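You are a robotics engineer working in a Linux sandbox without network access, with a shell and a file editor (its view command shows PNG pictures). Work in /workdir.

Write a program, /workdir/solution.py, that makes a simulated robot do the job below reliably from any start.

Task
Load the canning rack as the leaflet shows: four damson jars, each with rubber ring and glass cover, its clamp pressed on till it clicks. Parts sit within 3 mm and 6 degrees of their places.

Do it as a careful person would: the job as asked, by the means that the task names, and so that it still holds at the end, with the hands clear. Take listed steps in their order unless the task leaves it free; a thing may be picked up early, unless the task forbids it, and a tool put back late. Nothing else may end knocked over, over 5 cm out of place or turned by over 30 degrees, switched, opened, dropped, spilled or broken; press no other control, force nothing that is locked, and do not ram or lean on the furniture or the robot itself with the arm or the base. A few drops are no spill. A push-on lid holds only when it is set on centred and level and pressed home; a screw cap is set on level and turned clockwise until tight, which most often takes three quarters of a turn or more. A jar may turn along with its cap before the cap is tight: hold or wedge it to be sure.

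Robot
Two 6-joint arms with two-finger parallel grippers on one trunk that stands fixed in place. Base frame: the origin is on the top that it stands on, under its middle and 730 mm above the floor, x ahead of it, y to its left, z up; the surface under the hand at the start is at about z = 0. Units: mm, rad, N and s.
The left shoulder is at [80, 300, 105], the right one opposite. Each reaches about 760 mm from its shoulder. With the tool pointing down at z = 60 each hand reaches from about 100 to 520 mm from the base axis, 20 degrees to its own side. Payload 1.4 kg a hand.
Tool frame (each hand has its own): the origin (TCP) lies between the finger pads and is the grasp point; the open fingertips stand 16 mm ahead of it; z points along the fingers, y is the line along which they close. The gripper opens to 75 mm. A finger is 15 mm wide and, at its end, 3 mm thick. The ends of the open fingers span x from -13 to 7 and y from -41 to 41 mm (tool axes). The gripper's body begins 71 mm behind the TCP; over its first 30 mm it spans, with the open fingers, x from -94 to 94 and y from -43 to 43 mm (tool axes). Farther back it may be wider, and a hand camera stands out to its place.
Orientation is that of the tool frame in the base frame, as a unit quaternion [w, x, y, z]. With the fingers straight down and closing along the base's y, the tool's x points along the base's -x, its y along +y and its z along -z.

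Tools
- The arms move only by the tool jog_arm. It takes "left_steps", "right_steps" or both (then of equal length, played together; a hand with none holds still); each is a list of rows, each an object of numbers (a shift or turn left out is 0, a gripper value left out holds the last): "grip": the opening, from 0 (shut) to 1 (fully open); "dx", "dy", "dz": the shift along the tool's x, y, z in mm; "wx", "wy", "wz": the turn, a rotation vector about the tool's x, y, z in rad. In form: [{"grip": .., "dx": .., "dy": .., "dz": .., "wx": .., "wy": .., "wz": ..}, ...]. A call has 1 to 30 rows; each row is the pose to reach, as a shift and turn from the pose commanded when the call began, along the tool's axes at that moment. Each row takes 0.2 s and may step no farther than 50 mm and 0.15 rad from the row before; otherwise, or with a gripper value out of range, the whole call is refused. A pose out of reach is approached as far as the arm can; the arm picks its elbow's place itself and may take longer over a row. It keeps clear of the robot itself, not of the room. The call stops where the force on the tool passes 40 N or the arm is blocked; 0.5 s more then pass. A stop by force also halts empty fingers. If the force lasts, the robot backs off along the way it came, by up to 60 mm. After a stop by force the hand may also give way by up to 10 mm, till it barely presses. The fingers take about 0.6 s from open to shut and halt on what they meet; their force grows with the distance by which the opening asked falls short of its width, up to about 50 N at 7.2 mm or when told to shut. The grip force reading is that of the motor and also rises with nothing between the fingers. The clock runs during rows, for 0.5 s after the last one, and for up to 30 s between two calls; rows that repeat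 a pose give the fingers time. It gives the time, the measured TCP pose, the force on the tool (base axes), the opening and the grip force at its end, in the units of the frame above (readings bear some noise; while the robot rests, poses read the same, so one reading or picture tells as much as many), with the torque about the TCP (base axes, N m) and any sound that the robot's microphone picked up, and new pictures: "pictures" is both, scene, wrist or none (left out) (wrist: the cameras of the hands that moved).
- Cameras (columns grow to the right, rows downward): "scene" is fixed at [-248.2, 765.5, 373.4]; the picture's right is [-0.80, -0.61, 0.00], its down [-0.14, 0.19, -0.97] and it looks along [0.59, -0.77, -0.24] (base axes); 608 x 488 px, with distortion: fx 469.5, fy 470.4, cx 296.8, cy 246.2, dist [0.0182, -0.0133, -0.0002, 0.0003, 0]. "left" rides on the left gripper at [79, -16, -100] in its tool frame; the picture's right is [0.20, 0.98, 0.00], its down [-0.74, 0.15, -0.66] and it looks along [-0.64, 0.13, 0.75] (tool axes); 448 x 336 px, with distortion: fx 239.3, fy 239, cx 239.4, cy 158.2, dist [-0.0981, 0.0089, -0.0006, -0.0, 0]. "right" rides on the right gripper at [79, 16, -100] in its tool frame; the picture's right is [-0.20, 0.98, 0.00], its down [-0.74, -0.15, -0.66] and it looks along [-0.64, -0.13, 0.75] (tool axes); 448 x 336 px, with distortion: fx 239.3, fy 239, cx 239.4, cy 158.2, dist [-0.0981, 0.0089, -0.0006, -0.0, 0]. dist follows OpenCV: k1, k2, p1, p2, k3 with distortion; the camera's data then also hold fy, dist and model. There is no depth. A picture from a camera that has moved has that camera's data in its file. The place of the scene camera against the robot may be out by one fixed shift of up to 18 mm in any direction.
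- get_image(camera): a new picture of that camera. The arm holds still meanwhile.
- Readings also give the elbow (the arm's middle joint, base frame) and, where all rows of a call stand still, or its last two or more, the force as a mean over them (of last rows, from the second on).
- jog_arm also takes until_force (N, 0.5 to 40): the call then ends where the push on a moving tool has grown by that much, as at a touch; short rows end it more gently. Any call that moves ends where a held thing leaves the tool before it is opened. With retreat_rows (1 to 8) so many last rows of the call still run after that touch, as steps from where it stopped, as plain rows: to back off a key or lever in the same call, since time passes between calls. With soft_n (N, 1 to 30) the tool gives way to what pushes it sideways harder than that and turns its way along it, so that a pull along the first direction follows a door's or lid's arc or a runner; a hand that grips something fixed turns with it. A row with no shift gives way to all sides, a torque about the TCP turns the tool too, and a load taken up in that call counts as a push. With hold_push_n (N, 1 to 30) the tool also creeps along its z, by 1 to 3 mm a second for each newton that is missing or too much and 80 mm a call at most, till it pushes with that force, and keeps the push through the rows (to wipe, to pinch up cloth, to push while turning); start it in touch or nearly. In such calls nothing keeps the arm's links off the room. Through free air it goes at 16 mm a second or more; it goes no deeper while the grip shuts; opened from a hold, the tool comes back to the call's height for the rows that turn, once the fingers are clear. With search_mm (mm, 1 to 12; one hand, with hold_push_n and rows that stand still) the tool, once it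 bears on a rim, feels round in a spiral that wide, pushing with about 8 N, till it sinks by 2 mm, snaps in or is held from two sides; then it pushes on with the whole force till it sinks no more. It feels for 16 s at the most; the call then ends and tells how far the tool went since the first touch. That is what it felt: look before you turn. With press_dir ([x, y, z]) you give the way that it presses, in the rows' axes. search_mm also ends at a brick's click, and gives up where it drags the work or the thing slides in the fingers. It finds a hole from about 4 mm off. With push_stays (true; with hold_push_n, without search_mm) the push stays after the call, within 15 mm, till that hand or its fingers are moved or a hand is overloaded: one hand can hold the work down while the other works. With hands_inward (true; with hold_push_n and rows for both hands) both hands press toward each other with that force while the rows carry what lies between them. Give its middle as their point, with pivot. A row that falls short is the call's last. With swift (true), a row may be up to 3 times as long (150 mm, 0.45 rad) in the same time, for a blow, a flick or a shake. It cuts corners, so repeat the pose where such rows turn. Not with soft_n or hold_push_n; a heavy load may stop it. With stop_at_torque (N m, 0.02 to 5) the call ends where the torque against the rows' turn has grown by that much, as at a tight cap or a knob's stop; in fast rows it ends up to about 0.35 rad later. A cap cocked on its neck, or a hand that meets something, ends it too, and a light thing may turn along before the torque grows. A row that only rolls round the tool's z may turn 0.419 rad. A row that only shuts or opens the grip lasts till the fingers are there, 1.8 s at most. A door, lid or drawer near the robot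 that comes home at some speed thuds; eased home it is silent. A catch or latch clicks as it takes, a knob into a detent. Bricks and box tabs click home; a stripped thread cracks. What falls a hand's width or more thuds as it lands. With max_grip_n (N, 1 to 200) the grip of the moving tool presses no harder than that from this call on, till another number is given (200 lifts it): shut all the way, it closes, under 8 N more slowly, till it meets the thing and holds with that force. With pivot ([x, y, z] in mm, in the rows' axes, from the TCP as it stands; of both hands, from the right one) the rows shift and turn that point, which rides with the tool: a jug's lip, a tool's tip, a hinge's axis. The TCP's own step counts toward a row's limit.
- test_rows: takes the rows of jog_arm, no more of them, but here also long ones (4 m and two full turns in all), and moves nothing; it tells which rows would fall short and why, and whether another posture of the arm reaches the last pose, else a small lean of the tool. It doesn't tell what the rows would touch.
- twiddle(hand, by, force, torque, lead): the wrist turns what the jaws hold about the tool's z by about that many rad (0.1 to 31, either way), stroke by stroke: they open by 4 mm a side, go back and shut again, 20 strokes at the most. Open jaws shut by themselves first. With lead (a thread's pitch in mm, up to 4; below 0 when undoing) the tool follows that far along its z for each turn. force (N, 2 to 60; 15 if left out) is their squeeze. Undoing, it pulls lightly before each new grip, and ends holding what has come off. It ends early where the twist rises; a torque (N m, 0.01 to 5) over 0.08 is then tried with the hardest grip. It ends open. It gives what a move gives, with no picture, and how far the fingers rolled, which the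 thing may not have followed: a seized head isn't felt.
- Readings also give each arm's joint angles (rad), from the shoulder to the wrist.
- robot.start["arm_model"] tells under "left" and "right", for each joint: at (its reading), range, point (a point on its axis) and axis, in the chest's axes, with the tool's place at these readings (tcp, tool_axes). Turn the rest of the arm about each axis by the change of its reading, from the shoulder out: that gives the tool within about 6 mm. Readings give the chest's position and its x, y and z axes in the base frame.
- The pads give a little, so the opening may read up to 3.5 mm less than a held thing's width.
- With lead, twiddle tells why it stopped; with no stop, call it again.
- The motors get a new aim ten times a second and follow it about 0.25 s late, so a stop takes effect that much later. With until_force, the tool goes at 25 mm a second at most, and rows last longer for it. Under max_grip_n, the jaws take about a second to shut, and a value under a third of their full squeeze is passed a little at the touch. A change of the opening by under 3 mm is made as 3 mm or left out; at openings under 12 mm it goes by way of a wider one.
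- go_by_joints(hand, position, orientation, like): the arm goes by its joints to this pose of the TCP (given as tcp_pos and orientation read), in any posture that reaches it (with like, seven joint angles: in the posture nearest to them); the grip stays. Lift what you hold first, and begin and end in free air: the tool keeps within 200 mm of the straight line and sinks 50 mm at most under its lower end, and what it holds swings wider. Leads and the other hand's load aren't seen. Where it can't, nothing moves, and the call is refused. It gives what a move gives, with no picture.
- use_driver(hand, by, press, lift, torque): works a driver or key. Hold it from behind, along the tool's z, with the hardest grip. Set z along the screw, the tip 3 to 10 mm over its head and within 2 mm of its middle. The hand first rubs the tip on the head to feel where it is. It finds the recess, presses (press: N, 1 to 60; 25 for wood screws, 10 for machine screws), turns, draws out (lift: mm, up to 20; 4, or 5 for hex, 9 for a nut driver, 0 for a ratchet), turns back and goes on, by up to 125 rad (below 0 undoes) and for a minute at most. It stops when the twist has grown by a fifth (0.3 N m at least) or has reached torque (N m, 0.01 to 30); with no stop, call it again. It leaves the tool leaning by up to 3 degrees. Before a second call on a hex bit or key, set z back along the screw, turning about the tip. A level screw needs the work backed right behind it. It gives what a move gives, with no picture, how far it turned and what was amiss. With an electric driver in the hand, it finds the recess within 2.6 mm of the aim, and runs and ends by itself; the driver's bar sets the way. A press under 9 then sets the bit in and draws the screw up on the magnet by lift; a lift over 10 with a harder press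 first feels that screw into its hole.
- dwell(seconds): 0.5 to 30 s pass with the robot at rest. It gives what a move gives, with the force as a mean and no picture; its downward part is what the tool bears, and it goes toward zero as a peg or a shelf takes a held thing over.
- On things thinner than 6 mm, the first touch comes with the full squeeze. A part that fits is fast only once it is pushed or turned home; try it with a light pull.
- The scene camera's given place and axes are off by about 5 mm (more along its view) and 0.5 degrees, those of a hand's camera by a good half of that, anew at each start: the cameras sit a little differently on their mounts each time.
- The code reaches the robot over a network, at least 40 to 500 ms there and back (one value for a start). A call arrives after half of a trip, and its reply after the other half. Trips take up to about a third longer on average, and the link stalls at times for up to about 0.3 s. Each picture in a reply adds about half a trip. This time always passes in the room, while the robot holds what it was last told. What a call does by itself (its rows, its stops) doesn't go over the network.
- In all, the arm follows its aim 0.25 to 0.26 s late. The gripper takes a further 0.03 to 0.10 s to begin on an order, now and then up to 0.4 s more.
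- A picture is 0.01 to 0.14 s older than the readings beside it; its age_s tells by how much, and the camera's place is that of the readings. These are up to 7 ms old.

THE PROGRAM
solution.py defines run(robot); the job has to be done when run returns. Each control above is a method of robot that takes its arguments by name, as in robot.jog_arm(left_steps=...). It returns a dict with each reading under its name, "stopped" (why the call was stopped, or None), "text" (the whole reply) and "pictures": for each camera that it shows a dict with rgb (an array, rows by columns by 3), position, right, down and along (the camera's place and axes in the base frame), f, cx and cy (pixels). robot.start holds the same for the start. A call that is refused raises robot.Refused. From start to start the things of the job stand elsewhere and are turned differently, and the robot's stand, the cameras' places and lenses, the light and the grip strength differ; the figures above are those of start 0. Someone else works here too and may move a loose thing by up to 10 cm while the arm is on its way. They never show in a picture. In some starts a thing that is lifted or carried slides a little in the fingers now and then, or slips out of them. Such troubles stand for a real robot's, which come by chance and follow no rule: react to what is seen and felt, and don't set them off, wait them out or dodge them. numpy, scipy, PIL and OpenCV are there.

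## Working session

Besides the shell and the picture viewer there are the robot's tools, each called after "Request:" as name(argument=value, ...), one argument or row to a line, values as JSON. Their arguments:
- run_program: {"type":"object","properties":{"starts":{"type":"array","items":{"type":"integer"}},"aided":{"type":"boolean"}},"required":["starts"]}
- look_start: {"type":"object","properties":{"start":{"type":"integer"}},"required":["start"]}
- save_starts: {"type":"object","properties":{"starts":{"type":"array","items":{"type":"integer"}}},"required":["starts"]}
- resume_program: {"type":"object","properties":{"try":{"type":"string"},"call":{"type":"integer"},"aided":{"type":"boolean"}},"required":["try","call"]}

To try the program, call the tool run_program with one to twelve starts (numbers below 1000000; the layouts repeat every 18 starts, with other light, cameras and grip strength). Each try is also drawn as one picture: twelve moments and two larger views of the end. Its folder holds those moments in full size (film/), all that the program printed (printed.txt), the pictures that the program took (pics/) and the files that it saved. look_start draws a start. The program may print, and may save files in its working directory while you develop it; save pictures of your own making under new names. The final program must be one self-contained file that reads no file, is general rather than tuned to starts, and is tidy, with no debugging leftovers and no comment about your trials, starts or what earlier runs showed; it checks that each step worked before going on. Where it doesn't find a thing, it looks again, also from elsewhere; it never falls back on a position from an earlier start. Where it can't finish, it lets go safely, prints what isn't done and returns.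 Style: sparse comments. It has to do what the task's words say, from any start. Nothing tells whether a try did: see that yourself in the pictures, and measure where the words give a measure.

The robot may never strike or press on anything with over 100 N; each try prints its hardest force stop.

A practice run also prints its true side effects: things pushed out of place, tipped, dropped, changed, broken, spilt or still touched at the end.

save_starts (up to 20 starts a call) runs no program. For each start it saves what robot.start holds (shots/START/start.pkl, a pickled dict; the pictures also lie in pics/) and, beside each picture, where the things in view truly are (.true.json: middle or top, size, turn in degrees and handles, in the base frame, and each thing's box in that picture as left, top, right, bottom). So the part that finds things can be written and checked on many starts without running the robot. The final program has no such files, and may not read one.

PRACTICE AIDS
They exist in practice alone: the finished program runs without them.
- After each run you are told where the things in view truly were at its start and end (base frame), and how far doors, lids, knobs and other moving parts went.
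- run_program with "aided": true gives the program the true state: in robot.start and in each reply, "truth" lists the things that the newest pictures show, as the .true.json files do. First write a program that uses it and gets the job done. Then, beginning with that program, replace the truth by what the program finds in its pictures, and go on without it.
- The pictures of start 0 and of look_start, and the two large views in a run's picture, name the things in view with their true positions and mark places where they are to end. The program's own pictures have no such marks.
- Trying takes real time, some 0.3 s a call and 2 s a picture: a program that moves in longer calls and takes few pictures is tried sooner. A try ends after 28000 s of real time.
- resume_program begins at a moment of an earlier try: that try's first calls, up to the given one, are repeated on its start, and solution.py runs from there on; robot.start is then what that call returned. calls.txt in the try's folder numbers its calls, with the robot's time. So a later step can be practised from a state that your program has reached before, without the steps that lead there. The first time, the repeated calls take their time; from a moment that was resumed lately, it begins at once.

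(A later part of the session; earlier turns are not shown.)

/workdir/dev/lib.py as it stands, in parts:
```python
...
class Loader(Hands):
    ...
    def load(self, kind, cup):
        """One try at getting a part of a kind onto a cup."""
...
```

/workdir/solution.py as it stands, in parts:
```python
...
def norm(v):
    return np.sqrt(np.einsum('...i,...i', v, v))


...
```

```bash
cd /workdir && grep -n -i "truth\|open(\|pickle\|debug\|trial\|start [0-9]\|print(" solution.py | head -30; tail -150 solution.py
```

```text
2296:                print(f'A try at the {STEPS[layer].name} for cup {cup + 1} failed: {trouble}.')
2307:                print(f'A try at centring the jar in cup {cup + 1} failed: {trouble}.')
2310:        print(f'Not done: the jar in cup {cup + 1} may be off centre.')
2331:                print(f'Not done: cup {cup + 1} lacks its {", ".join(lacking)}.')
2339:        print(f'The work was broken off: {trouble}.')
            self.release(arm)
            return self.confirm(thing, cup)
        self.fasten(arm, thing)
        thing.cup = cup
        with self.minding(thing):
            self.release(arm)

    def choose(self, kind, cup):
        """The loose part for a cup, with the cups that come after it in mind."""
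        if not self.loose(kind):
            self.search(kind)
        things = self.loose(kind)
        if not things:
            raise Trouble(f'no {kind.name} was found')
        for thing in self.lying_on(cup):
            if thing in things:
                return thing
        for thing in things:
            thing.holds = kind.holds
        first = np.array([self.taking(thing)[0] for thing in things])[:, None]
        last = np.array([self.seating(things[0], self.seat(kind, later)) for later in range(cup, len(CUPS))])
        costs = np.minimum(np.minimum((first + last).min((2, 3)), first.min((2, 3)) + 8), 30)
        costs[:, 0] += .2 * costs[:, 0] + [5 * thing.failures - 99 for thing in things]
        rows, columns = linear_sum_assignment(costs)
        return things[rows[columns.argmin()]]

    def hemmed_in(self, thing):
        """Whether the loaded jars would keep the hands from a part."""
        top = Clamp.seat + Clamp.high + 8
        loaded = [Solid(self.seat(Jar, cup), 0, top, Clamp.radius + 4) for cup in range(len(CUPS))]
        now = self.taking(thing)[0].min()
        self.fixtures += loaded
        later = self.taking(thing)[0].min()
        del self.fixtures[-len(loaded):]
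        return later > now + 3

    def make_way(self):
        """Moves the parts that could not be taken later."""
        for _ in range(6):
            thing = next(filter(self.hemmed_in, self.loose((Ring, Cover, Clamp))), None)
            if thing is None:
                return
            try:
                if self.relocate(thing):
                    self.fetch(thing, self.seat(type(thing), 0), direct=False)
            except Trouble:
                self.free_hands()

    def clear(self, kind, cup):
        """Takes strays off a cup; before a clamp or after a mishap, checks the part that the next is to lie on."""
        for thing in self.lying_on(cup):
            if (kind is Cover or not isinstance(thing, kind)) and self.relocate(thing):
                self.fetch(thing, self.seat(type(thing), cup), direct=False)
        if (kind is Clamp or cup in self.upset) and self.stack(cup) and not self.lying_on(cup):
            self.confirm(self.stack(cup)[-1], cup)

    def load(self, kind, cup):
        """One try at getting a part of a kind onto a cup."""
        self.clear(kind, cup)
        thing = self.choose(kind, cup)
        if not self.relocate(thing):
            raise Missing(f'the {kind.name} went missing')
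        try:
            self.mount(thing, cup)
        except Trouble:
            thing.failures += 1
            self.free_hands()
            if thing.cup is None:
                self.relocate(thing)
            raise

    def relocate(self, thing):
        """Makes sure of how a loose part lies, and searches for it if it is gone."""
        if self.inspect(thing, .04 * min(thing.failures, 3)):
            return True
        self.things.remove(thing)
        self.search(type(thing), thing.middle)
        return False

    def free_hands(self):
        for arm in self.arms:
            if arm.aim is not None:
                arm.shunned.append(arm.aim)
            with suppress(Trouble):
                arm.ease()
                if arm.held:
                    self.set_aside(arm)
                elif arm.aim is not None:
                    self.rise(arm, 25)
            self.let_go(arm, OPENING, 0)

    def fill(self):
        """Loads the cups layer by layer, going back to a layer if a part of it comes off."""
        while True:
            steps = [(len(self.stack(cup)), cup) for cup in range(len(CUPS))]
            steps = [step for step in steps if step[0] < len(STEPS) and self.tries[step] < 10]
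            if not steps:
                return
            layer, cup = min(steps)
            self.tries[layer, cup] += 1
            try:
                self.load(STEPS[layer], cup)
            except Trouble as trouble:
                print(f'A try at the {STEPS[layer].name} for cup {cup + 1} failed: {trouble}.')
                self.free_hands()

    def finish(self, cup):
        for _ in range(2):
            if len(self.stack(cup)) < len(STEPS):
                return
            try:
                with self.minding(self.stack(cup)[-1]):
                    return self.centre_clamped(cup)
            except Trouble as trouble:
                print(f'A try at centring the jar in cup {cup + 1} failed: {trouble}.')
                self.free_hands()
                self.fill()
        print(f'Not done: the jar in cup {cup + 1} may be off centre.')

    def work(self):
        self.survey()
        self.make_way()
        self.fill()
        for cup in range(len(CUPS)):
            self.finish(cup)

    def withdraw(self):
        self.free_hands()
        for arm in sorted(self.arms, key=lambda arm: -norm(arm.angles - arm.parked)):
            try:
                self.park(arm)
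            except Trouble:
                self.rise(arm, 100)

    def report(self):
        for cup in range(len(CUPS)):
            lacking = [kind.name for kind in STEPS[len(self.stack(cup)):]]
            if lacking:
                print(f'Not done: cup {cup + 1} lacks its {", ".join(lacking)}.')


def run(robot):
    loader = Loader(robot)
    try:
        loader.work()
    except (Trouble, ValueError, robot.Refused) as trouble:
        print(f'The work was broken off: {trouble}.')
    with suppress(Trouble, robot.Refused):
        loader.withdraw()
    loader.report()
```

Request:
run_program(
  starts=[200,201,202,203,204,205,206,207,208,209,210,211],
)

```text
start 200: the program ran to its end; ended at 2940 s after 1331 calls; force stops 0; side effects: none; picture: runs/050_start200/film.png
truly, at the start (base frame, mm): damson jar middle [147.0, 124.0, 28.0], turned 91.0 degrees; rubber sealing ring middle [292.0, -190.0, 27.0], turned -90.0 degrees; glass jar cover middle [292.0, 395.0, 29.0], turned -90.0 degrees; damson jar middle [175.0, 226.0, 35.0], turned -51.0 degrees; rubber sealing ring middle [292.0, -285.0, 27.0], turned -90.0 degrees; glass jar cover middle [392.0, 395.0, 29.0], turned -90.0 degrees; damson jar middle [392.0, 195.0, 47.0], turned -81.0 degrees; rubber sealing ring middle [392.0, -190.0, 27.0], turned -90.0 degrees; glass jar cover middle [492.0, 295.0, 29.0], turned -90.0 degrees; damson jar middle [369.0, 305.0, 47.0], turned -69.0 degrees; rubber sealing ring middle [392.0, -285.0, 27.0], turned -90.0 degrees; glass jar cover middle [492.0, 195.0, 29.0], turned -90.0 degrees; spring clamp middle [237.0, -346.0, 19.0], turned 150.0 degrees; spring clamp middle [491.0, -453.0, 19.0], turned 135.0 degrees; spring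 clamp middle [503.0, -146.0, 19.0], turned -173.0 degrees; spring clamp middle [516.0, -299.0, 19.0], turned -179.0 degrees
truly, at the end (base frame, mm): damson jar middle [324.0, -51.0, 53.0], turned -133.0 degrees; rubber sealing ring middle [428.0, 53.0, 83.0], turned 23.0 degrees; glass jar cover middle [324.0, 53.0, 90.0], turned 179.0 degrees; damson jar middle [430.0, -53.0, 53.0], turned -155.0 degrees; rubber sealing ring middle [325.0, 53.0, 83.0], turned -78.0 degrees; glass jar cover middle [324.0, -51.0, 90.0], turned -133.0 degrees; damson jar middle [429.0, 53.0, 53.0], turned -95.0 degrees; rubber sealing ring middle [324.0, -52.0, 83.0], turned 9.0 degrees; glass jar cover middle [428.0, 53.0, 90.0], turned -120.0 degrees; damson jar middle [325.0, 53.0, 53.0], turned -120.0 degrees; rubber sealing ring middle [431.0, -53.0, 83.0], turned 4.0 degrees; glass jar cover middle [431.0, -52.0, 90.0], turned -102.0 degrees; spring clamp middle [429.0, 53.0, 88.0], turned 90.0 degrees; spring clamp middle [324.0, -51.0, 88.0], turned 90.0 degrees; spring clamp middle [325.0, 53.0, 88.0], turned 89.0 degrees; spring clamp middle [430.0, -53.0, 88.0], turned 89.0 degrees
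A try at the jar for cup 2 failed: the jar slipped out.
A try at the jar for cup 2 failed: the hand met something.

start 201: the program ran to its end; ended at 2711 s after 1455 calls; force stops 0; side effects: none; picture: runs/050_start201/film.png
truly, at the start (base frame, mm): damson jar middle [150.0, 50.0, 28.0], turned -86.0 degrees; rubber sealing ring middle [292.0, -90.0, 27.0], turned -90.0 degrees; glass jar cover middle [292.0, 495.0, 29.0], turned -90.0 degrees; damson jar middle [143.0, 382.0, 28.0], turned 94.0 degrees; rubber sealing ring middle [292.0, -185.0, 27.0], turned -90.0 degrees; glass jar cover middle [392.0, 495.0, 29.0], turned -90.0 degrees; damson jar middle [392.0, 295.0, 47.0], turned -81.0 degrees; rubber sealing ring middle [392.0, -90.0, 27.0], turned -90.0 degrees; glass jar cover middle [492.0, 395.0, 29.0], turned -90.0 degrees; damson jar middle [413.0, 410.0, 47.0], turned 86.0 degrees; rubber sealing ring middle [392.0, -185.0, 27.0], turned -90.0 degrees; glass jar cover middle [492.0, 295.0, 29.0], turned -90.0 degrees; spring clamp middle [205.0, -376.0, 17.0], turned 10.0 degrees; spring clamp middle [517.0, -250.0, 19.0], turned 117.0 degrees; spring clamp middle [570.0, -82.0, 17.0], turned 112.0 degrees; spring clamp middle [535.0, 42.0, 19.0], turned 146.0 degrees
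truly, at the end (base frame, mm): damson jar middle [324.0, 48.0, 53.0], turned 80.0 degrees; rubber sealing ring middle [428.0, 49.0, 83.0], turned 45.0 degrees; glass jar cover middle [326.0, 153.0, 90.0], turned -153.0 degrees; damson jar middle [326.0, 152.0, 53.0], turned -18.0 degrees; rubber sealing ring middle [428.0, 153.0, 83.0], turned -12.0 degrees; glass jar cover middle [428.0, 48.0, 90.0], turned -150.0 degrees; damson jar middle [428.0, 49.0, 53.0], turned -112.0 degrees; rubber sealing ring middle [324.0, 49.0, 83.0], turned 21.0 degrees; glass jar cover middle [323.0, 48.0, 90.0], turned -119.0 degrees; damson jar middle [428.0, 152.0, 53.0], turned 56.0 degrees; rubber sealing ring middle [327.0, 152.0, 83.0], turned 3.0 degrees; glass jar cover middle [429.0, 153.0, 90.0], turned -105.0 degrees; spring clamp middle [428.0, 49.0, 88.0], turned 89.0 degrees; spring clamp middle [324.0, 48.0, 88.0], turned 90.0 degrees; spring clamp middle [326.0, 152.0, 88.0], turned 90.0 degrees; spring clamp middle [428.0, 152.0, 88.0], turned 91.0 degrees

start 202: the program ran to its end; ended at 2177 s after 1095 calls; force stops 0; side effects: none; picture: runs/050_start202/film.png
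truly, at the start (base frame, mm): damson jar middle [180.0, -7.0, 35.0], turned -149.0 degrees; rubber sealing ring middle [292.0, -190.0, 27.0], turned -90.0 degrees; glass jar cover middle [292.0, 395.0, 29.0], turned -90.0 degrees; damson jar middle [257.0, 281.0, 47.0], turned 175.0 degrees; rubber sealing ring middle [292.0, -285.0, 27.0], turned -90.0 degrees; glass jar cover middle [392.0, 395.0, 29.0], turned -90.0 degrees; damson jar middle [392.0, 195.0, 47.0], turned -81.0 degrees; rubber sealing ring middle [392.0, -190.0, 27.0], turned -90.0 degrees; glass jar cover middle [492.0, 295.0, 29.0], turned -90.0 degrees; damson jar middle [392.0, 295.0, 47.0], turned -69.0 degrees; rubber sealing ring middle [392.0, -285.0, 27.0], turned -90.0 degrees; glass jar cover middle [492.0, 195.0, 29.0], turned -90.0 degrees; spring clamp middle [163.0, -159.0, 7.0], turned -85.0 degrees; spring clamp middle [366.0, -432.0, 19.0], turned 76.0 degrees; spring clamp middle [446.0, -416.0, 19.0], turned -12.0 degrees; spring clamp middle [485.0, -362.0, 19.0], turned -151.0 degrees
truly, at the end (base frame, mm): damson jar middle [429.0, -51.0, 53.0], turned 180.0 degrees; rubber sealing ring middle [429.0, -51.0, 83.0], turned -13.0 degrees; glass jar cover middle [324.0, 51.0, 90.0], turned -166.0 degrees; damson jar middle [324.0, 52.0, 53.0], turned 100.0 degrees; rubber sealing ring middle [429.0, 51.0, 83.0], turned -104.0 degrees; glass jar cover middle [325.0, -53.0, 90.0], turned -149.0 degrees; damson jar middle [429.0, 51.0, 53.0], turned -96.0 degrees; rubber sealing ring middle [325.0, -53.0, 83.0], turned -32.0 degrees; glass jar cover middle [429.0, 51.0, 90.0], turned -120.0 degrees; damson jar middle [325.0, -53.0, 53.0], turned -115.0 degrees; rubber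 sealing ring middle [324.0, 52.0, 83.0], turned 2.0 degrees; glass jar cover middle [428.0, -52.0, 90.0], turned -121.0 degrees; spring clamp middle [429.0, -51.0, 88.0], turned 90.0 degrees; spring clamp middle [429.0, 51.0, 88.0], turned 90.0 degrees; spring clamp middle [324.0, 52.0, 88.0], turned 91.0 degrees; spring clamp middle [325.0, -53.0, 88.0], turned 91.0 degrees

start 203: the program ran to its end; ended at 2180 s after 1143 calls; force stops 0; side effects: none; picture: runs/050_start203/film.png
truly, at the start (base frame, mm): rubber sealing ring middle [292.0, -190.0, 27.0], turned -90.0 degrees; glass jar cover middle [292.0, 395.0, 29.0], turned -90.0 degrees; damson jar middle [143.0, 69.0, 28.0], turned 93.0 degrees; rubber sealing ring middle [292.0, -285.0, 27.0], turned -90.0 degrees; glass jar cover middle [392.0, 395.0, 29.0], turned -90.0 degrees; damson jar middle [404.0, 249.0, 47.0], turned -127.0 degrees; rubber sealing ring middle [392.0, -190.0, 27.0], turned -90.0 degrees; glass jar cover middle [492.0, 295.0, 29.0], turned -90.0 degrees; damson jar middle [363.0, 490.0, 40.0], turned -8.0 degrees; rubber sealing ring middle [392.0, -285.0, 27.0], turned -90.0 degrees; glass jar cover middle [492.0, 195.0, 29.0], turned -90.0 degrees; spring clamp middle [177.0, -371.0, 7.0], turned 7.0 degrees; spring clamp middle [403.0, -397.0, 19.0], turned -70.0 degrees; spring clamp middle [544.0, -253.0, 19.0], turned 123.0 degrees; spring clamp middle [474.0, -334.0, 19.0], turned -165.0 degrees; canning leaflet middle [649.0, 340.0, 133.0], turned -90.0 degrees
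truly, at the end (base frame, mm): damson jar middle [326.0, 52.0, 53.0], turned 102.0 degrees; rubber sealing ring middle [429.0, 53.0, 83.0], turned 21.0 degrees; glass jar cover middle [325.0, 52.0, 90.0], turned -135.0 degrees; damson jar middle [325.0, -52.0, 53.0], turned -86.0 degrees; rubber sealing ring middle [326.0, 52.0, 83.0], turned 29.0 degrees; glass jar cover middle [325.0, -53.0, 90.0], turned -165.0 degrees; damson jar middle [429.0, 52.0, 53.0], turned -140.0 degrees; rubber sealing ring middle [325.0, -53.0, 83.0], turned -5.0 degrees; glass jar cover middle [429.0, 52.0, 90.0], turned -119.0 degrees; damson jar middle [430.0, -53.0, 53.0], turned -128.0 degrees; rubber sealing ring middle [430.0, -52.0, 83.0], turned 16.0 degrees; glass jar cover middle [431.0, -53.0, 90.0], turned -121.0 degrees; spring clamp middle [325.0, -52.0, 88.0], turned 90.0 degrees; spring clamp middle [429.0, 52.0, 88.0], turned 91.0 degrees; spring clamp middle [326.0, 52.0, 88.0], turned 89.0 degrees; spring clamp middle [430.0, -53.0, 88.0], turned 90.0 degrees

start 204: the program ran to its end; ended at 2444 s after 1223 calls; force stops 0; side effects: none; picture: runs/050_start204/film.png
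truly, at the start (base frame, mm): damson jar middle [140.0, -45.0, 28.0], turned 170.0 degrees; rubber sealing ring middle [292.0, -290.0, 27.0], turned -90.0 degrees; glass jar cover middle [292.0, 295.0, 29.0], turned -90.0 degrees; damson jar middle [180.0, 195.0, 39.0], turned 97.0 degrees; rubber sealing ring middle [292.0, -385.0, 27.0], turned -90.0 degrees; glass jar cover middle [392.0, 295.0, 29.0], turned -90.0 degrees; damson jar middle [392.0, 95.0, 47.0], turned -81.0 degrees; rubber sealing ring middle [392.0, -290.0, 27.0], turned -90.0 degrees; glass jar cover middle [492.0, 195.0, 29.0], turned -90.0 degrees; damson jar middle [407.0, 186.0, 47.0], turned -49.0 degrees; rubber sealing ring middle [392.0, -385.0, 27.0], turned -90.0 degrees; glass jar cover middle [492.0, 95.0, 29.0], turned -90.0 degrees; spring clamp middle [166.0, -359.0, 7.0], turned 66.0 degrees; spring clamp middle [493.0, -289.0, 19.0], turned -127.0 degrees; spring clamp middle [520.0, -466.0, 19.0], turned -108.0 degrees; spring clamp middle [529.0, -391.0, 19.0], turned -61.0 degrees
truly, at the end (base frame, mm): damson jar middle [325.0, -152.0, 53.0], turned -67.0 degrees; rubber sealing ring middle [429.0, -152.0, 83.0], turned -35.0 degrees; glass jar cover middle [326.0, -48.0, 90.0], turned 179.0 degrees; damson jar middle [325.0, -48.0, 53.0], turned 160.0 degrees; rubber sealing ring middle [429.0, -49.0, 83.0], turned -4.0 degrees; glass jar cover middle [324.0, -152.0, 90.0], turned -149.0 degrees; damson jar middle [430.0, -49.0, 53.0], turned -94.0 degrees; rubber sealing ring middle [326.0, -48.0, 83.0], turned 4.0 degrees; glass jar cover middle [430.0, -152.0, 90.0], turned -138.0 degrees; damson jar middle [429.0, -152.0, 53.0], turned -79.0 degrees; rubber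 sealing ring middle [324.0, -152.0, 83.0], turned -129.0 degrees; glass jar cover middle [431.0, -49.0, 90.0], turned -121.0 degrees; spring clamp middle [325.0, -152.0, 88.0], turned 89.0 degrees; spring clamp middle [430.0, -49.0, 88.0], turned -89.0 degrees; spring clamp middle [325.0, -48.0, 88.0], turned -90.0 degrees; spring clamp middle [429.0, -152.0, 88.0], turned 92.0 degrees
A try at the clamp for cup 1 failed: the clamp went missing.

start 205: the program ran to its end; ended at 2704 s after 1204 calls; force stops 0; side effects: none; picture: runs/050_start205/film.png
truly, at the start (base frame, mm): damson jar middle [184.0, 11.0, 35.0], turned 73.0 degrees; rubber sealing ring middle [292.0, -290.0, 27.0], turned -90.0 degrees; glass jar cover middle [292.0, 295.0, 29.0], turned -90.0 degrees; damson jar middle [273.0, 108.0, 47.0], turned -178.0 degrees; rubber sealing ring middle [292.0, -385.0, 27.0], turned -90.0 degrees; glass jar cover middle [392.0, 295.0, 29.0], turned -90.0 degrees; damson jar middle [494.0, 285.0, 47.0], turned -146.0 degrees; rubber sealing ring middle [392.0, -290.0, 27.0], turned -90.0 degrees; glass jar cover middle [492.0, 195.0, 29.0], turned -90.0 degrees; damson jar middle [397.0, 70.0, 47.0], turned 14.0 degrees; rubber sealing ring middle [392.0, -385.0, 27.0], turned -90.0 degrees; glass jar cover middle [492.0, 95.0, 29.0], turned -90.0 degrees; spring clamp middle [192.0, -203.0, 14.0], turned -42.0 degrees; spring clamp middle [447.0, -310.0, 19.0], turned 87.0 degrees; spring clamp middle [496.0, -540.0, 19.0], turned 20.0 degrees; spring clamp middle [536.0, -298.0, 19.0], turned -151.0 degrees
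truly, at the end (base frame, mm): damson jar middle [429.0, -152.0, 53.0], turned 27.0 degrees; rubber sealing ring middle [325.0, -152.0, 83.0], turned -159.0 degrees; glass jar cover middle [325.0, -47.0, 90.0], turned 164.0 degrees; damson jar middle [430.0, -48.0, 53.0], turned 152.0 degrees; rubber sealing ring middle [430.0, -152.0, 83.0], turned -20.0 degrees; glass jar cover middle [324.0, -152.0, 90.0], turned -165.0 degrees; damson jar middle [325.0, -47.0, 53.0], turned 154.0 degrees; rubber sealing ring middle [430.0, -47.0, 83.0], turned -16.0 degrees; glass jar cover middle [431.0, -47.0, 90.0], turned -106.0 degrees; damson jar middle [324.0, -152.0, 53.0], turned -2.0 degrees; rubber sealing ring middle [325.0, -47.0, 83.0], turned 177.0 degrees; glass jar cover middle [429.0, -152.0, 90.0], turned -119.0 degrees; spring clamp middle [324.0, -152.0, 88.0], turned -89.0 degrees; spring clamp middle [430.0, -48.0, 88.0], turned 91.0 degrees; spring clamp middle [325.0, -47.0, 88.0], turned -89.0 degrees; spring clamp middle [429.0, -152.0, 88.0], turned 90.0 degrees

start 206: the program ran to its end; ended at 2544 s after 1285 calls; force stops 0; side effects: none; picture: runs/050_start206/film.png
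truly, at the start (base frame, mm): damson jar middle [122.0, -85.0, 35.0], turned 1.0 degrees; rubber sealing ring middle [242.0, -240.0, 27.0], turned -90.0 degrees; glass jar cover middle [242.0, 345.0, 29.0], turned -90.0 degrees; damson jar middle [103.0, 95.0, 28.0], turned -92.0 degrees; rubber sealing ring middle [242.0, -335.0, 27.0], turned -90.0 degrees; glass jar cover middle [342.0, 345.0, 29.0], turned -90.0 degrees; rubber sealing ring middle [342.0, -240.0, 27.0], turned -90.0 degrees; glass jar cover middle [442.0, 245.0, 29.0], turned -90.0 degrees; damson jar middle [342.0, 245.0, 47.0], turned -69.0 degrees; rubber sealing ring middle [342.0, -335.0, 27.0], turned -90.0 degrees; glass jar cover middle [442.0, 145.0, 29.0], turned -90.0 degrees; spring clamp middle [134.0, -484.0, 15.0], turned -1.0 degrees; spring clamp middle [405.0, -213.0, 19.0], turned 110.0 degrees; spring clamp middle [462.0, -295.0, 19.0], turned -167.0 degrees; spring clamp middle [438.0, -513.0, 18.0], turned 36.0 degrees; canning leaflet middle [599.0, 290.0, 133.0], turned -90.0 degrees
truly, at the end (base frame, mm): damson jar middle [379.0, -102.0, 53.0], turned -1.0 degrees; rubber sealing ring middle [379.0, -102.0, 83.0], turned -177.0 degrees; glass jar cover middle [274.0, 3.0, 90.0], turned 150.0 degrees; damson jar middle [274.0, -102.0, 53.0], turned 67.0 degrees; rubber sealing ring middle [274.0, 3.0, 83.0], turned -62.0 degrees; glass jar cover middle [273.0, -102.0, 90.0], turned 178.0 degrees; damson jar middle [379.0, 2.0, 53.0], turned -130.0 degrees; rubber sealing ring middle [275.0, -102.0, 83.0], turned -140.0 degrees; glass jar cover middle [379.0, 3.0, 90.0], turned -121.0 degrees; damson jar middle [275.0, 3.0, 53.0], turned -129.0 degrees; rubber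 sealing ring middle [378.0, 2.0, 83.0], turned -85.0 degrees; glass jar cover middle [379.0, -101.0, 90.0], turned -134.0 degrees; spring clamp middle [379.0, -102.0, 88.0], turned 90.0 degrees; spring clamp middle [274.0, -102.0, 88.0], turned 89.0 degrees; spring clamp middle [275.0, 3.0, 88.0], turned 91.0 degrees; spring clamp middle [379.0, 2.0, 88.0], turned 90.0 degrees
A try at the ring for cup 2 failed: the ring is not there.
A try at the clamp for cup 2 failed: the hand met something.
A try at the clamp for cup 4 failed: the hand met something.

start 207: the program ran to its end; ended at 3374 s after 1359 calls; force stops 0; side effects: none; picture: runs/050_start207/film.png
truly, at the start (base frame, mm): damson jar middle [151.0, 275.0, 28.0], turned -91.0 degrees; rubber sealing ring middle [292.0, -390.0, 27.0], turned -90.0 degrees; glass jar cover middle [292.0, 195.0, 29.0], turned -90.0 degrees; damson jar middle [145.0, 128.0, 28.0], turned -88.0 degrees; rubber sealing ring middle [292.0, -485.0, 27.0], turned -90.0 degrees; glass jar cover middle [392.0, 195.0, 29.0], turned -90.0 degrees; damson jar middle [375.0, -13.0, 47.0], turned -165.0 degrees; rubber sealing ring middle [392.0, -390.0, 27.0], turned -90.0 degrees; glass jar cover middle [492.0, 95.0, 29.0], turned -90.0 degrees; damson jar middle [392.0, 95.0, 47.0], turned -69.0 degrees; rubber sealing ring middle [392.0, -485.0, 27.0], turned -90.0 degrees; glass jar cover middle [492.0, -5.0, 29.0], turned -90.0 degrees; spring clamp middle [176.0, -604.0, 7.0], turned -88.0 degrees; spring clamp middle [332.0, -595.0, 29.0], turned -90.0 degrees; spring clamp middle [460.0, -569.0, 19.0], turned 100.0 degrees; spring clamp middle [535.0, -566.0, 19.0], turned 166.0 degrees
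truly, at the end (base frame, mm): damson jar middle [325.0, -147.0, 53.0], turned 127.0 degrees; rubber sealing ring middle [429.0, -253.0, 83.0], turned -60.0 degrees; glass jar cover middle [428.0, -252.0, 90.0], turned -134.0 degrees; damson jar middle [325.0, -251.0, 53.0], turned 121.0 degrees; rubber sealing ring middle [430.0, -148.0, 83.0], turned -110.0 degrees; glass jar cover middle [324.0, -251.0, 90.0], turned -168.0 degrees; damson jar middle [429.0, -148.0, 53.0], turned 166.0 degrees; rubber sealing ring middle [324.0, -147.0, 83.0], turned -125.0 degrees; glass jar cover middle [324.0, -147.0, 90.0], turned -106.0 degrees; damson jar middle [429.0, -252.0, 53.0], turned -115.0 degrees; rubber sealing ring middle [325.0, -251.0, 83.0], turned -115.0 degrees; glass jar cover middle [429.0, -148.0, 90.0], turned -104.0 degrees; spring clamp middle [429.0, -252.0, 88.0], turned 91.0 degrees; spring clamp middle [429.0, -148.0, 88.0], turned -90.0 degrees; spring clamp middle [325.0, -251.0, 88.0], turned -90.0 degrees; spring clamp middle [325.0, -147.0, 88.0], turned 90.0 degrees
A try at the jar for cup 3 failed: the hand met something.
A try at the jar for cup 4 failed: the hand met something.
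A try at the clamp for cup 3 failed: the hand met something.
A try at the clamp for cup 4 failed: the hand met something.
A try at the clamp for cup 4 failed: something is in the way of the clamp.

start 208: the program ran to its end; ended at 2275 s after 1158 calls; force stops 0; side effects: none; picture: runs/050_start208/film.png
truly, at the start (base frame, mm): damson jar middle [180.0, 73.0, 40.0], turned -118.0 degrees; rubber sealing ring middle [292.0, -390.0, 27.0], turned -90.0 degrees; glass jar cover middle [292.0, 195.0, 29.0], turned -90.0 degrees; damson jar middle [292.0, 95.0, 47.0], turned -93.0 degrees; rubber sealing ring middle [292.0, -485.0, 27.0], turned -90.0 degrees; glass jar cover middle [392.0, 195.0, 29.0], turned -90.0 degrees; damson jar middle [443.0, 337.0, 28.0], turned 1.0 degrees; rubber sealing ring middle [392.0, -390.0, 27.0], turned -90.0 degrees; glass jar cover middle [492.0, 95.0, 29.0], turned -90.0 degrees; damson jar middle [401.0, 18.0, 47.0], turned -13.0 degrees; rubber sealing ring middle [392.0, -485.0, 27.0], turned -90.0 degrees; glass jar cover middle [492.0, -5.0, 29.0], turned -90.0 degrees; spring clamp middle [232.0, -444.0, 19.0], turned -87.0 degrees; spring clamp middle [497.0, -655.0, 19.0], turned -117.0 degrees; spring clamp middle [472.0, -514.0, 19.0], turned 119.0 degrees; spring clamp middle [480.0, -382.0, 19.0], turned 135.0 degrees
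truly, at the end (base frame, mm): damson jar middle [430.0, -252.0, 53.0], turned 136.0 degrees; rubber sealing ring middle [430.0, -252.0, 83.0], turned -66.0 degrees; glass jar cover middle [431.0, -252.0, 90.0], turned -150.0 degrees; damson jar middle [429.0, -147.0, 53.0], turned -138.0 degrees; rubber sealing ring middle [429.0, -147.0, 83.0], turned -102.0 degrees; glass jar cover middle [325.0, -251.0, 90.0], turned -158.0 degrees; damson jar middle [325.0, -252.0, 53.0], turned -78.0 degrees; rubber sealing ring middle [326.0, -149.0, 83.0], turned -132.0 degrees; glass jar cover middle [326.0, -148.0, 90.0], turned -104.0 degrees; damson jar middle [326.0, -148.0, 53.0], turned -29.0 degrees; rubber sealing ring middle [324.0, -252.0, 83.0], turned -166.0 degrees; glass jar cover middle [430.0, -147.0, 90.0], turned -90.0 degrees; spring clamp middle [430.0, -252.0, 88.0], turned 90.0 degrees; spring clamp middle [325.0, -252.0, 88.0], turned 90.0 degrees; spring clamp middle [326.0, -148.0, 88.0], turned -89.0 degrees; spring clamp middle [429.0, -147.0, 88.0], turned 91.0 degrees
A try at the cover for cup 3 failed: the cover slipped out.

start 209: the program ran to its end; ended at 2196 s after 1121 calls; force stops 0; side effects: none; picture: runs/050_start209/film.png
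truly, at the start (base frame, mm): damson jar middle [177.0, 58.0, 35.0], turned 30.0 degrees; rubber sealing ring middle [292.0, -390.0, 27.0], turned -90.0 degrees; glass jar cover middle [292.0, 195.0, 29.0], turned -90.0 degrees; damson jar middle [184.0, 154.0, 40.0], turned 105.0 degrees; rubber sealing ring middle [292.0, -485.0, 27.0], turned -90.0 degrees; glass jar cover middle [392.0, 195.0, 29.0], turned -90.0 degrees; damson jar middle [392.0, -5.0, 47.0], turned -81.0 degrees; rubber sealing ring middle [392.0, -390.0, 27.0], turned -90.0 degrees; glass jar cover middle [492.0, 95.0, 29.0], turned -90.0 degrees; damson jar middle [392.0, 95.0, 47.0], turned -69.0 degrees; rubber sealing ring middle [392.0, -485.0, 27.0], turned -90.0 degrees; glass jar cover middle [492.0, -5.0, 29.0], turned -90.0 degrees; spring clamp middle [192.0, -350.0, 15.0], turned -152.0 degrees; spring clamp middle [496.0, -445.0, 19.0], turned -111.0 degrees; spring clamp middle [432.0, -586.0, 19.0], turned -38.0 degrees; spring clamp middle [542.0, -635.0, 19.0], turned -14.0 degrees
truly, at the end (base frame, mm): damson jar middle [430.0, -252.0, 53.0], turned -45.0 degrees; rubber sealing ring middle [429.0, -148.0, 83.0], turned -112.0 degrees; glass jar cover middle [430.0, -253.0, 90.0], turned -151.0 degrees; damson jar middle [324.0, -252.0, 53.0], turned -29.0 degrees; rubber sealing ring middle [324.0, -252.0, 83.0], turned 81.0 degrees; glass jar cover middle [325.0, -147.0, 90.0], turned -135.0 degrees; damson jar middle [429.0, -148.0, 53.0], turned -110.0 degrees; rubber sealing ring middle [430.0, -253.0, 83.0], turned -125.0 degrees; glass jar cover middle [323.0, -252.0, 90.0], turned -149.0 degrees; damson jar middle [325.0, -148.0, 53.0], turned -100.0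 degrees; rubber sealing ring middle [325.0, -148.0, 83.0], turned -168.0 degrees; glass jar cover middle [430.0, -148.0, 90.0], turned -91.0 degrees; spring clamp middle [325.0, -148.0, 88.0], turned 90.0 degrees; spring clamp middle [429.0, -148.0, 88.0], turned -90.0 degrees; spring clamp middle [430.0, -252.0, 88.0], turned 89.0 degrees; spring clamp middle [324.0, -252.0, 88.0], turned 88.0 degrees
A try at the ring for cup 1 failed: the ring slipped out.

start 210: the program ran to its end; ended at 2491 s after 1190 calls; force stops 0; side effects: none; picture: runs/050_start210/film.png
truly, at the start (base frame, mm): damson jar middle [143.0, 449.0, 28.0], turned -92.0 degrees; rubber sealing ring middle [292.0, -140.0, 27.0], turned -90.0 degrees; glass jar cover middle [292.0, 445.0, 29.0], turned -90.0 degrees; damson jar middle [144.0, 70.0, 28.0], turned -90.0 degrees; rubber sealing ring middle [292.0, -235.0, 27.0], turned -90.0 degrees; glass jar cover middle [392.0, 445.0, 29.0], turned -90.0 degrees; damson jar middle [473.0, 489.0, 47.0], turned -160.0 degrees; rubber sealing ring middle [392.0, -140.0, 27.0], turned -90.0 degrees; glass jar cover middle [492.0, 345.0, 29.0], turned -90.0 degrees; damson jar middle [408.0, 339.0, 47.0], turned -33.0 degrees; rubber sealing ring middle [392.0, -235.0, 27.0], turned -90.0 degrees; glass jar cover middle [492.0, 245.0, 29.0], turned -90.0 degrees; spring clamp middle [208.0, -253.0, 18.0], turned -167.0 degrees; spring clamp middle [544.0, -357.0, 19.0], turned -24.0 degrees; spring clamp middle [461.0, -326.0, 19.0], turned -101.0 degrees; spring clamp middle [476.0, -145.0, 19.0], turned -24.0 degrees
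truly, at the end (base frame, mm): damson jar middle [324.0, -3.0, 53.0], turned 94.0 degrees; rubber sealing ring middle [431.0, 102.0, 83.0], turned -43.0 degrees; glass jar cover middle [326.0, 103.0, 90.0], turned -135.0 degrees; damson jar middle [326.0, 103.0, 53.0], turned 42.0 degrees; rubber sealing ring middle [431.0, -2.0, 83.0], turned 5.0 degrees; glass jar cover middle [431.0, 102.0, 90.0], turned -149.0 degrees; damson jar middle [430.0, -2.0, 53.0], turned 143.0 degrees; rubber sealing ring middle [324.0, -2.0, 83.0], turned 41.0 degrees; glass jar cover middle [431.0, -1.0, 90.0], turned -141.0 degrees; damson jar middle [430.0, 102.0, 53.0], turned -77.0 degrees; rubber sealing ring middle [326.0, 103.0, 83.0], turned 34.0 degrees; glass jar cover middle [323.0, -3.0, 90.0], turned -135.0 degrees; spring clamp middle [324.0, -3.0, 88.0], turned 90.0 degrees; spring clamp middle [326.0, 103.0, 88.0], turned 90.0 degrees; spring clamp middle [430.0, 102.0, 88.0], turned 91.0 degrees; spring clamp middle [430.0, -2.0, 88.0], turned 91.0 degrees
A try at the jar for cup 3 failed: the hand met something.

start 211: the program ran to its end; ended at 2381 s after 1198 calls; force stops 0; side effects: none; picture: runs/050_start211/film.png
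truly, at the start (base frame, mm): damson jar middle [166.0, 66.0, 35.0], turned -38.0 degrees; rubber sealing ring middle [292.0, -240.0, 27.0], turned -90.0 degrees; glass jar cover middle [292.0, 345.0, 29.0], turned -90.0 degrees; damson jar middle [252.0, 258.0, 47.0], turned 44.0 degrees; rubber sealing ring middle [292.0, -335.0, 27.0], turned -90.0 degrees; glass jar cover middle [392.0, 345.0, 29.0], turned -90.0 degrees; damson jar middle [378.0, 158.0, 47.0], turned 70.0 degrees; rubber sealing ring middle [392.0, -240.0, 27.0], turned -90.0 degrees; glass jar cover middle [492.0, 245.0, 29.0], turned -90.0 degrees; damson jar middle [483.0, 377.0, 47.0], turned -148.0 degrees; rubber sealing ring middle [392.0, -335.0, 27.0], turned -90.0 degrees; glass jar cover middle [492.0, 145.0, 29.0], turned -90.0 degrees; spring clamp middle [194.0, -174.0, 16.0], turned 22.0 degrees; spring clamp middle [488.0, -321.0, 19.0], turned 172.0 degrees; spring clamp middle [531.0, -248.0, 19.0], turned 124.0 degrees; spring clamp middle [390.0, -505.0, 19.0], turned 95.0 degrees
truly, at the end (base frame, mm): damson jar middle [429.0, -102.0, 53.0], turned -84.0 degrees; rubber sealing ring middle [324.0, -102.0, 83.0], turned -101.0 degrees; glass jar cover middle [325.0, 2.0, 90.0], turned 179.0 degrees; damson jar middle [325.0, 2.0, 53.0], turned -31.0 degrees; rubber sealing ring middle [429.0, 2.0, 83.0], turned -7.0 degrees; glass jar cover middle [324.0, -102.0, 90.0], turned -164.0 degrees; damson jar middle [324.0, -102.0, 53.0], turned 41.0 degrees; rubber sealing ring middle [325.0, 2.0, 83.0], turned 1.0 degrees; glass jar cover middle [429.0, 1.0, 90.0], turned -120.0 degrees; damson jar middle [428.0, 2.0, 53.0], turned 152.0 degrees; rubber sealing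 ring middle [429.0, -102.0, 83.0], turned -119.0 degrees; glass jar cover middle [429.0, -102.0, 90.0], turned -122.0 degrees; spring clamp middle [325.0, 2.0, 88.0], turned 90.0 degrees; spring clamp middle [429.0, -102.0, 88.0], turned 89.0 degrees; spring clamp middle [324.0, -102.0, 88.0], turned 90.0 degrees; spring clamp middle [428.0, 2.0, 88.0], turned 91.0 degrees
A try at the ring for cup 2 failed: the ring is not there.
```

```bash
cd /workdir && cmp solution.py dev/final_v3.py && echo same && ls runs/050_start200 && head -c 600 runs/050_start200/calls.txt && for s in 200 201 202 203 204 205 206 207 208 209 210 211; do echo "== $s"; cat runs/050_start$s/printed.txt; grep -o -i "heard: [a-z ,]*" runs/050_start$s/calls.txt | sort | uniq -c; done
cat > /tmp/chk.py <<'E'
import numpy as np
D={200:((377,0),"324,-51 430,-53 429,53 325,53","428,53 325,53 324,-52 431,-53","324,53 324,-51 428,53 431,-52","429,53 324,-51 325,53 430,-53"),
201:((377,100),"324,48 326,152 428,49 428,152","428,49 428,153 324,49 327,152","326,153 428,48 323,48 429,153","428,49 324,48 326,152 428,152"),
202:((377,0),"429,-51 324,52 429,51 325,-53","429,-51 429,51 325,-53 324,52","324,51 325,-53 429,51 428,-52","429,-51 429,51 324,52 325,-53"),
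203:((377,0),"326,52 325,-52 429,52 430,-53","429,53 326,52 325,-53 430,-52","325,52 325,-53 429,52 431,-53","325,-52 429,52 326,52 430,-53"),
204:((377,-100),"325,-152 325,-48 430,-49 429,-152","429,-152 429,-49 326,-48 324,-152","326,-48 324,-152 430,-152 431,-49","325,-152 430,-49 325,-48 429,-152"),
205:((377,-100),"429,-152 430,-48 325,-47 324,-152","325,-152 430,-152 430,-47 325,-47","325,-47 324,-152 431,-47 429,-152","324,-152 430,-48 325,-47 429,-152"),
206:((327,-50),"379,-102 274,-102 379,2 275,3","379,-102 274,3 275,-102 378,2","274,3 273,-102 379,3 379,-101","379,-102 274,-102 275,3 379,2"),
207:((377,-200),"325,-147 325,-251 429,-148 429,-252","429,-253 430,-148 324,-147 325,-251","428,-252 324,-251 324,-147 429,-148","429,-252 429,-148 325,-251 325,-147"),
208:((377,-200),"430,-252 429,-147 325,-252 326,-148","430,-252 429,-147 326,-149 324,-252","431,-252 325,-251 326,-148 430,-147","430,-252 325,-252 326,-148 429,-147"),
209:((377,-200),"430,-252 324,-252 429,-148 325,-148","429,-148 324,-252 430,-253 325,-148","430,-253 325,-147 323,-252 430,-148","325,-148 429,-148 430,-252 324,-252"),
210:((377,50),"324,-3 326,103 430,-2 430,102","431,102 431,-2 324,-2 326,103","326,103 431,102 431,-1 323,-3","324,-3 326,103 430,102 430,-2"),
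211:((377,-50),"429,-102 325,2 324,-102 428,2","324,-102 429,2 325,2 429,-102","325,2 324,-102 429,1 429,-102","325,2 429,-102 324,-102 428,2")}
for s,(c,*L) in D.items():
    cups=np.array(c)+52.6*np.array([[1,1],[1,-1],[-1,1],[-1,-1]])
    out=[]
    for l in L:
        P=np.array([[float(v) for v in t.split(',')] for t in l.split()])
        d=np.linalg.norm(P[:,None]-cups[None],axis=2)
        assert sorted(d.argmin(1))==[0,1,2,3]
        out.append(round(d.min(1).max(),1))
    print(s,out)
E
python3 /tmp/chk.py
```

```text
same
calls.txt
film
film.png
pics
printed.txt
solution.py
1 3.7 s jog_arm
2 7.6 s jog_arm
3 12.9 s jog_arm
4 13.3 s get_image
5 15.4 s jog_arm
6 15.7 s get_image
7 18.3 s jog_arm
8 18.7 s get_image
9 21.7 s jog_arm
10 22.1 s get_image
11 24.8 s jog_arm
12 25.1 s get_image
13 31.4 s jog_arm
14 31.7 s get_image
15 34.6 s jog_arm
16 34.9 s get_image
17 38.3 s jog_arm
18 38.7 s get_image
19 45.1 s jog_arm
20 50.4 s jog_arm
21 50.7 s get_image
22 53.9 s jog_arm
23 54.2 s get_image
24 57.1 s jog_arm
25 57.5 s get_image
26 60.3 s jog_arm
27 60.7 s get_image
28 67.1 s jog_arm
29 67.5 s get_image
30 71.1 s jog_arm
31 71.5 s get_image
32 74.9 s jog_arm
33 75.2== 200
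A try at the jar for cup 2 failed: the jar slipped out.
A try at the jar for cup 2 failed: the hand met something.
== 201
== 202
== 203
== 204
A try at the clamp for cup 1 failed: the clamp went missing.
== 205
== 206
A try at the ring for cup 2 failed: the ring is not there.
A try at the clamp for cup 2 failed: the hand met something.
A try at the clamp for cup 4 failed: the hand met something.
== 207
A try at the jar for cup 3 failed: the hand met something.
A try at the jar for cup 4 failed: the hand met something.
A try at the clamp for cup 3 failed: the hand met something.
A try at the clamp for cup 4 failed: the hand met something.
A try at the clamp for cup 4 failed: something is in the way of the clamp.
== 208
A try at the cover for cup 3 failed: the cover slipped out.
== 209
A try at the ring for cup 1 failed: the ring slipped out.
== 210
A try at the jar for cup 3 failed: the hand met something.
== 211
A try at the ring for cup 2 failed: the ring is not there.
200 [np.float64(1.6), np.float64(1.6), np.float64(1.6), np.float64(1.6)]
201 [np.float64(2.3), np.float64(2.7), np.float64(1.7), np.float64(2.3)]
202 [np.float64(1.7), np.float64(1.7), np.float64(1.7), np.float64(1.7)]
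203 [np.float64(1.7), np.float64(1.7), np.float64(1.5), np.float64(1.7)]
204 [np.float64(1.6), np.float64(1.7), np.float64(2.1), np.float64(1.6)]
205 [np.float64(0.8), np.float64(0.8), np.float64(1.5), np.float64(0.8)]
206 [np.float64(0.8), np.float64(1.7), np.float64(1.7), np.float64(0.8)]
207 [np.float64(1.7), np.float64(1.7), np.float64(1.7), np.float64(1.7)]
208 [np.float64(1.7), np.float64(2.3), np.float64(1.7), np.float64(1.7)]
209 [np.float64(0.8), np.float64(0.8), np.float64(1.5), np.float64(0.8)]
210 [np.float64(1.6), np.float64(1.6), np.float64(2.1), np.float64(1.6)]
211 [np.float64(1.7), np.float64(0.8), np.float64(1.7), np.float64(1.7)]
```

View /workdir/runs/050_start207/film.png

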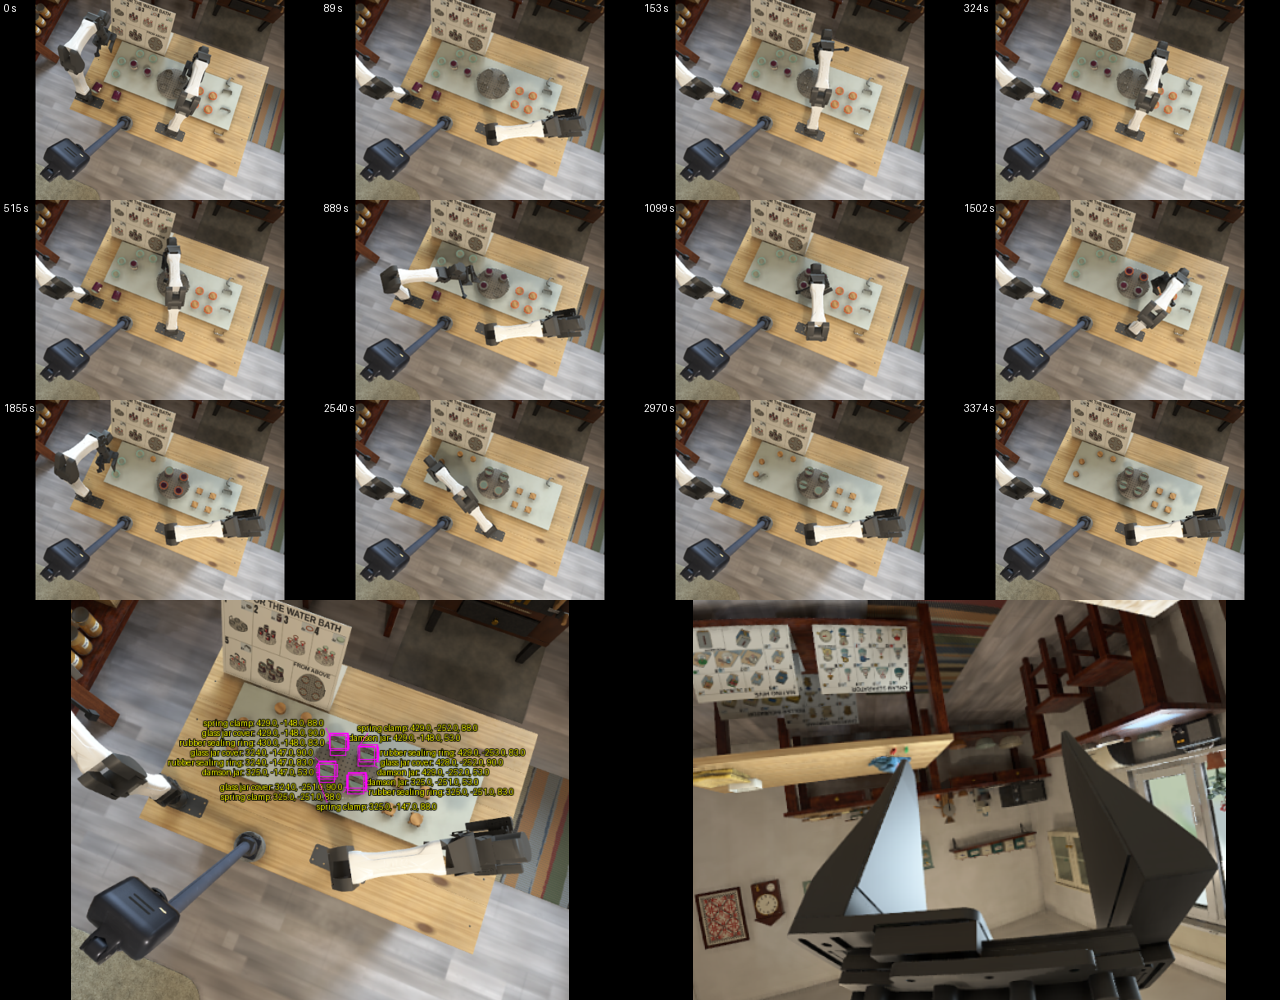

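```bash
cd /workdir && ls; ls v 2>/dev/null | head -30; ls dev | grep -i leaf; ls start0/pics; ls runs | head -12
```

```text
__pycache__
dev
pics
runs
shots
solution.py
src
start0
v
a.png
b.png
cal.pkl
cal2.pkl
cal3.pkl
cases_clamp.pkl
cases_cover.pkl
cases_jar.pkl
cases_ring.pkl
fing.pkl
press.pkl
sc0.png
sc1.png
sc2.png
000_left.json
000_left.png
000_right.json
000_right.png
000_scene.json
000_scene.png
029_start18
029_start21
029_start23
029_start25
029_start26
029_start27
029_start28
029_start29
029_start30
029_start32
030_start13
030_start2
```

View /workdir/start0/pics/000_scene.png

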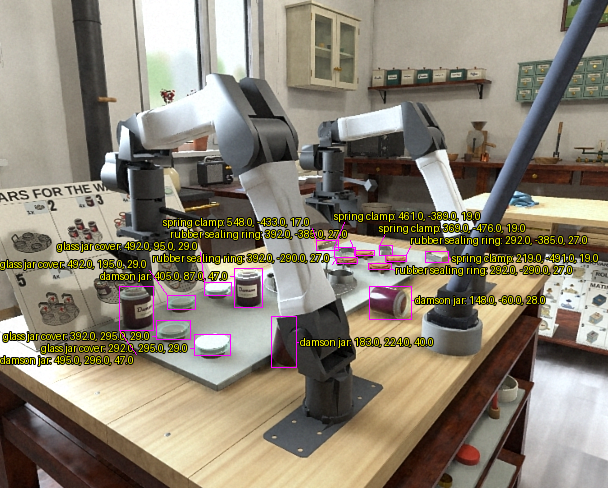

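```bash
cd /workdir && ls -la pics | head; ls runs/050_start207/film; ls runs/050_start207/pics | wc -l; ls runs/050_start207/pics | head -30; python3 - <<'E'
import json,glob
for f in sorted(glob.glob('shots/0/pics/*.true.json')):
    d=json.load(open(f)); print(f)
    L=d if isinstance(d,list) else d.get('things',d)
    seen=set()
    for t in L:
        n=t.get('name')
        if n in seen: continue
        seen.add(n); print('  ',t)
E
```

```text
total 8
drwxr-xr-x  2 agent agent 4096 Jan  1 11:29 .
drwxr-xr-x 10 agent agent 4096 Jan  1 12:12 ..
00_0s.png
01_89s.png
02_153s.png
03_324s.png
04_515s.png
05_889s.png
06_1099s.png
07_1502s.png
08_1855s.png
09_2540s.png
10_2970s.png
11_3374s.png
680
000_left.json
000_left.png
000_right.json
000_right.png
000_scene.json
000_scene.png
006_left.json
006_left.png
008_left.json
008_left.png
011_left.json
011_left.png
013_left.json
013_left.png
016_left.json
016_left.png
018_left.json
018_left.png
021_left.json
021_left.png
023_left.json
023_left.png
029_right.json
029_right.png
032_right.json
032_right.png
034_right.json
034_right.png
037_right.json
037_right.png
shots/0/pics/000_left.true.json
   {'name': 'damson jar', 'centre': [183.0, 224.0, 40.0], 'size': [58.0, 58.0, 70.0], 'yaw': 38.0, 'tilt': 16, 'foot_top_z': [-4.0, 85.0]}
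   {'name': 'rubber sealing ring', 'centre': [292.0, -290.0, 27.0], 'size': [57.0, 56.0, 2.0], 'yaw': -90.0, 'tilt': 0, 'foot_top_z': [26.0, 29.0]}
   {'name': 'glass jar cover', 'centre': [292.0, 295.0, 29.0], 'size': [58.0, 58.0, 11.0], 'yaw': -90.0, 'tilt': 0, 'foot_top_z': [23.0, 34.0], 'box': [247, -45, 331, -17]}
   {'name': 'spring clamp', 'centre': [219.0, -491.0, 19.0], 'size': [66.0, 14.0, 33.0], 'yaw': 157.0, 'tilt': 90, 'foot_top_z': [12.0, 26.0]}
shots/0/pics/000_right.true.json
   {'name': 'damson jar', 'centre': [183.0, 224.0, 40.0], 'size': [58.0, 58.0, 70.0], 'yaw': 38.0, 'tilt': 16, 'foot_top_z': [-4.0, 85.0]}
   {'name': 'rubber sealing ring', 'centre': [292.0, -290.0, 27.0], 'size': [57.0, 56.0, 2.0], 'yaw': -90.0, 'tilt': 0, 'foot_top_z': [26.0, 29.0], 'box': [168, -45, 243, -20]}
   {'name': 'glass jar cover', 'centre': [292.0, 295.0, 29.0], 'size': [58.0, 58.0, 11.0], 'yaw': -90.0, 'tilt': 0, 'foot_top_z': [23.0, 34.0]}
   {'name': 'spring clamp', 'centre': [219.0, -491.0, 19.0], 'size': [66.0, 14.0, 33.0], 'yaw': 157.0, 'tilt': 90, 'foot_top_z': [12.0, 26.0]}
shots/0/pics/000_scene.true.json
   {'name': 'damson jar', 'centre': [183.0, 224.0, 40.0], 'size': [58.0, 58.0, 70.0], 'yaw': 38.0, 'tilt': 16, 'foot_top_z': [-4.0, 85.0], 'box': [271, 316, 296, 367]}
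   {'name': 'rubber sealing ring', 'centre': [292.0, -290.0, 27.0], 'size': [57.0, 56.0, 2.0], 'yaw': -90.0, 'tilt': 0, 'foot_top_z': [26.0, 29.0], 'box': [368, 263, 391, 269]}
   {'name': 'glass jar cover', 'centre': [292.0, 295.0, 29.0], 'size': [58.0, 58.0, 11.0], 'yaw': -90.0, 'tilt': 0, 'foot_top_z': [23.0, 34.0], 'box': [194, 334, 230, 355]}
   {'name': 'spring clamp', 'centre': [219.0, -491.0, 19.0], 'size': [66.0, 14.0, 33.0], 'yaw': 157.0, 'tilt': 90, 'foot_top_z': [12.0, 26.0], 'box': [425, 251, 448, 262]}
```

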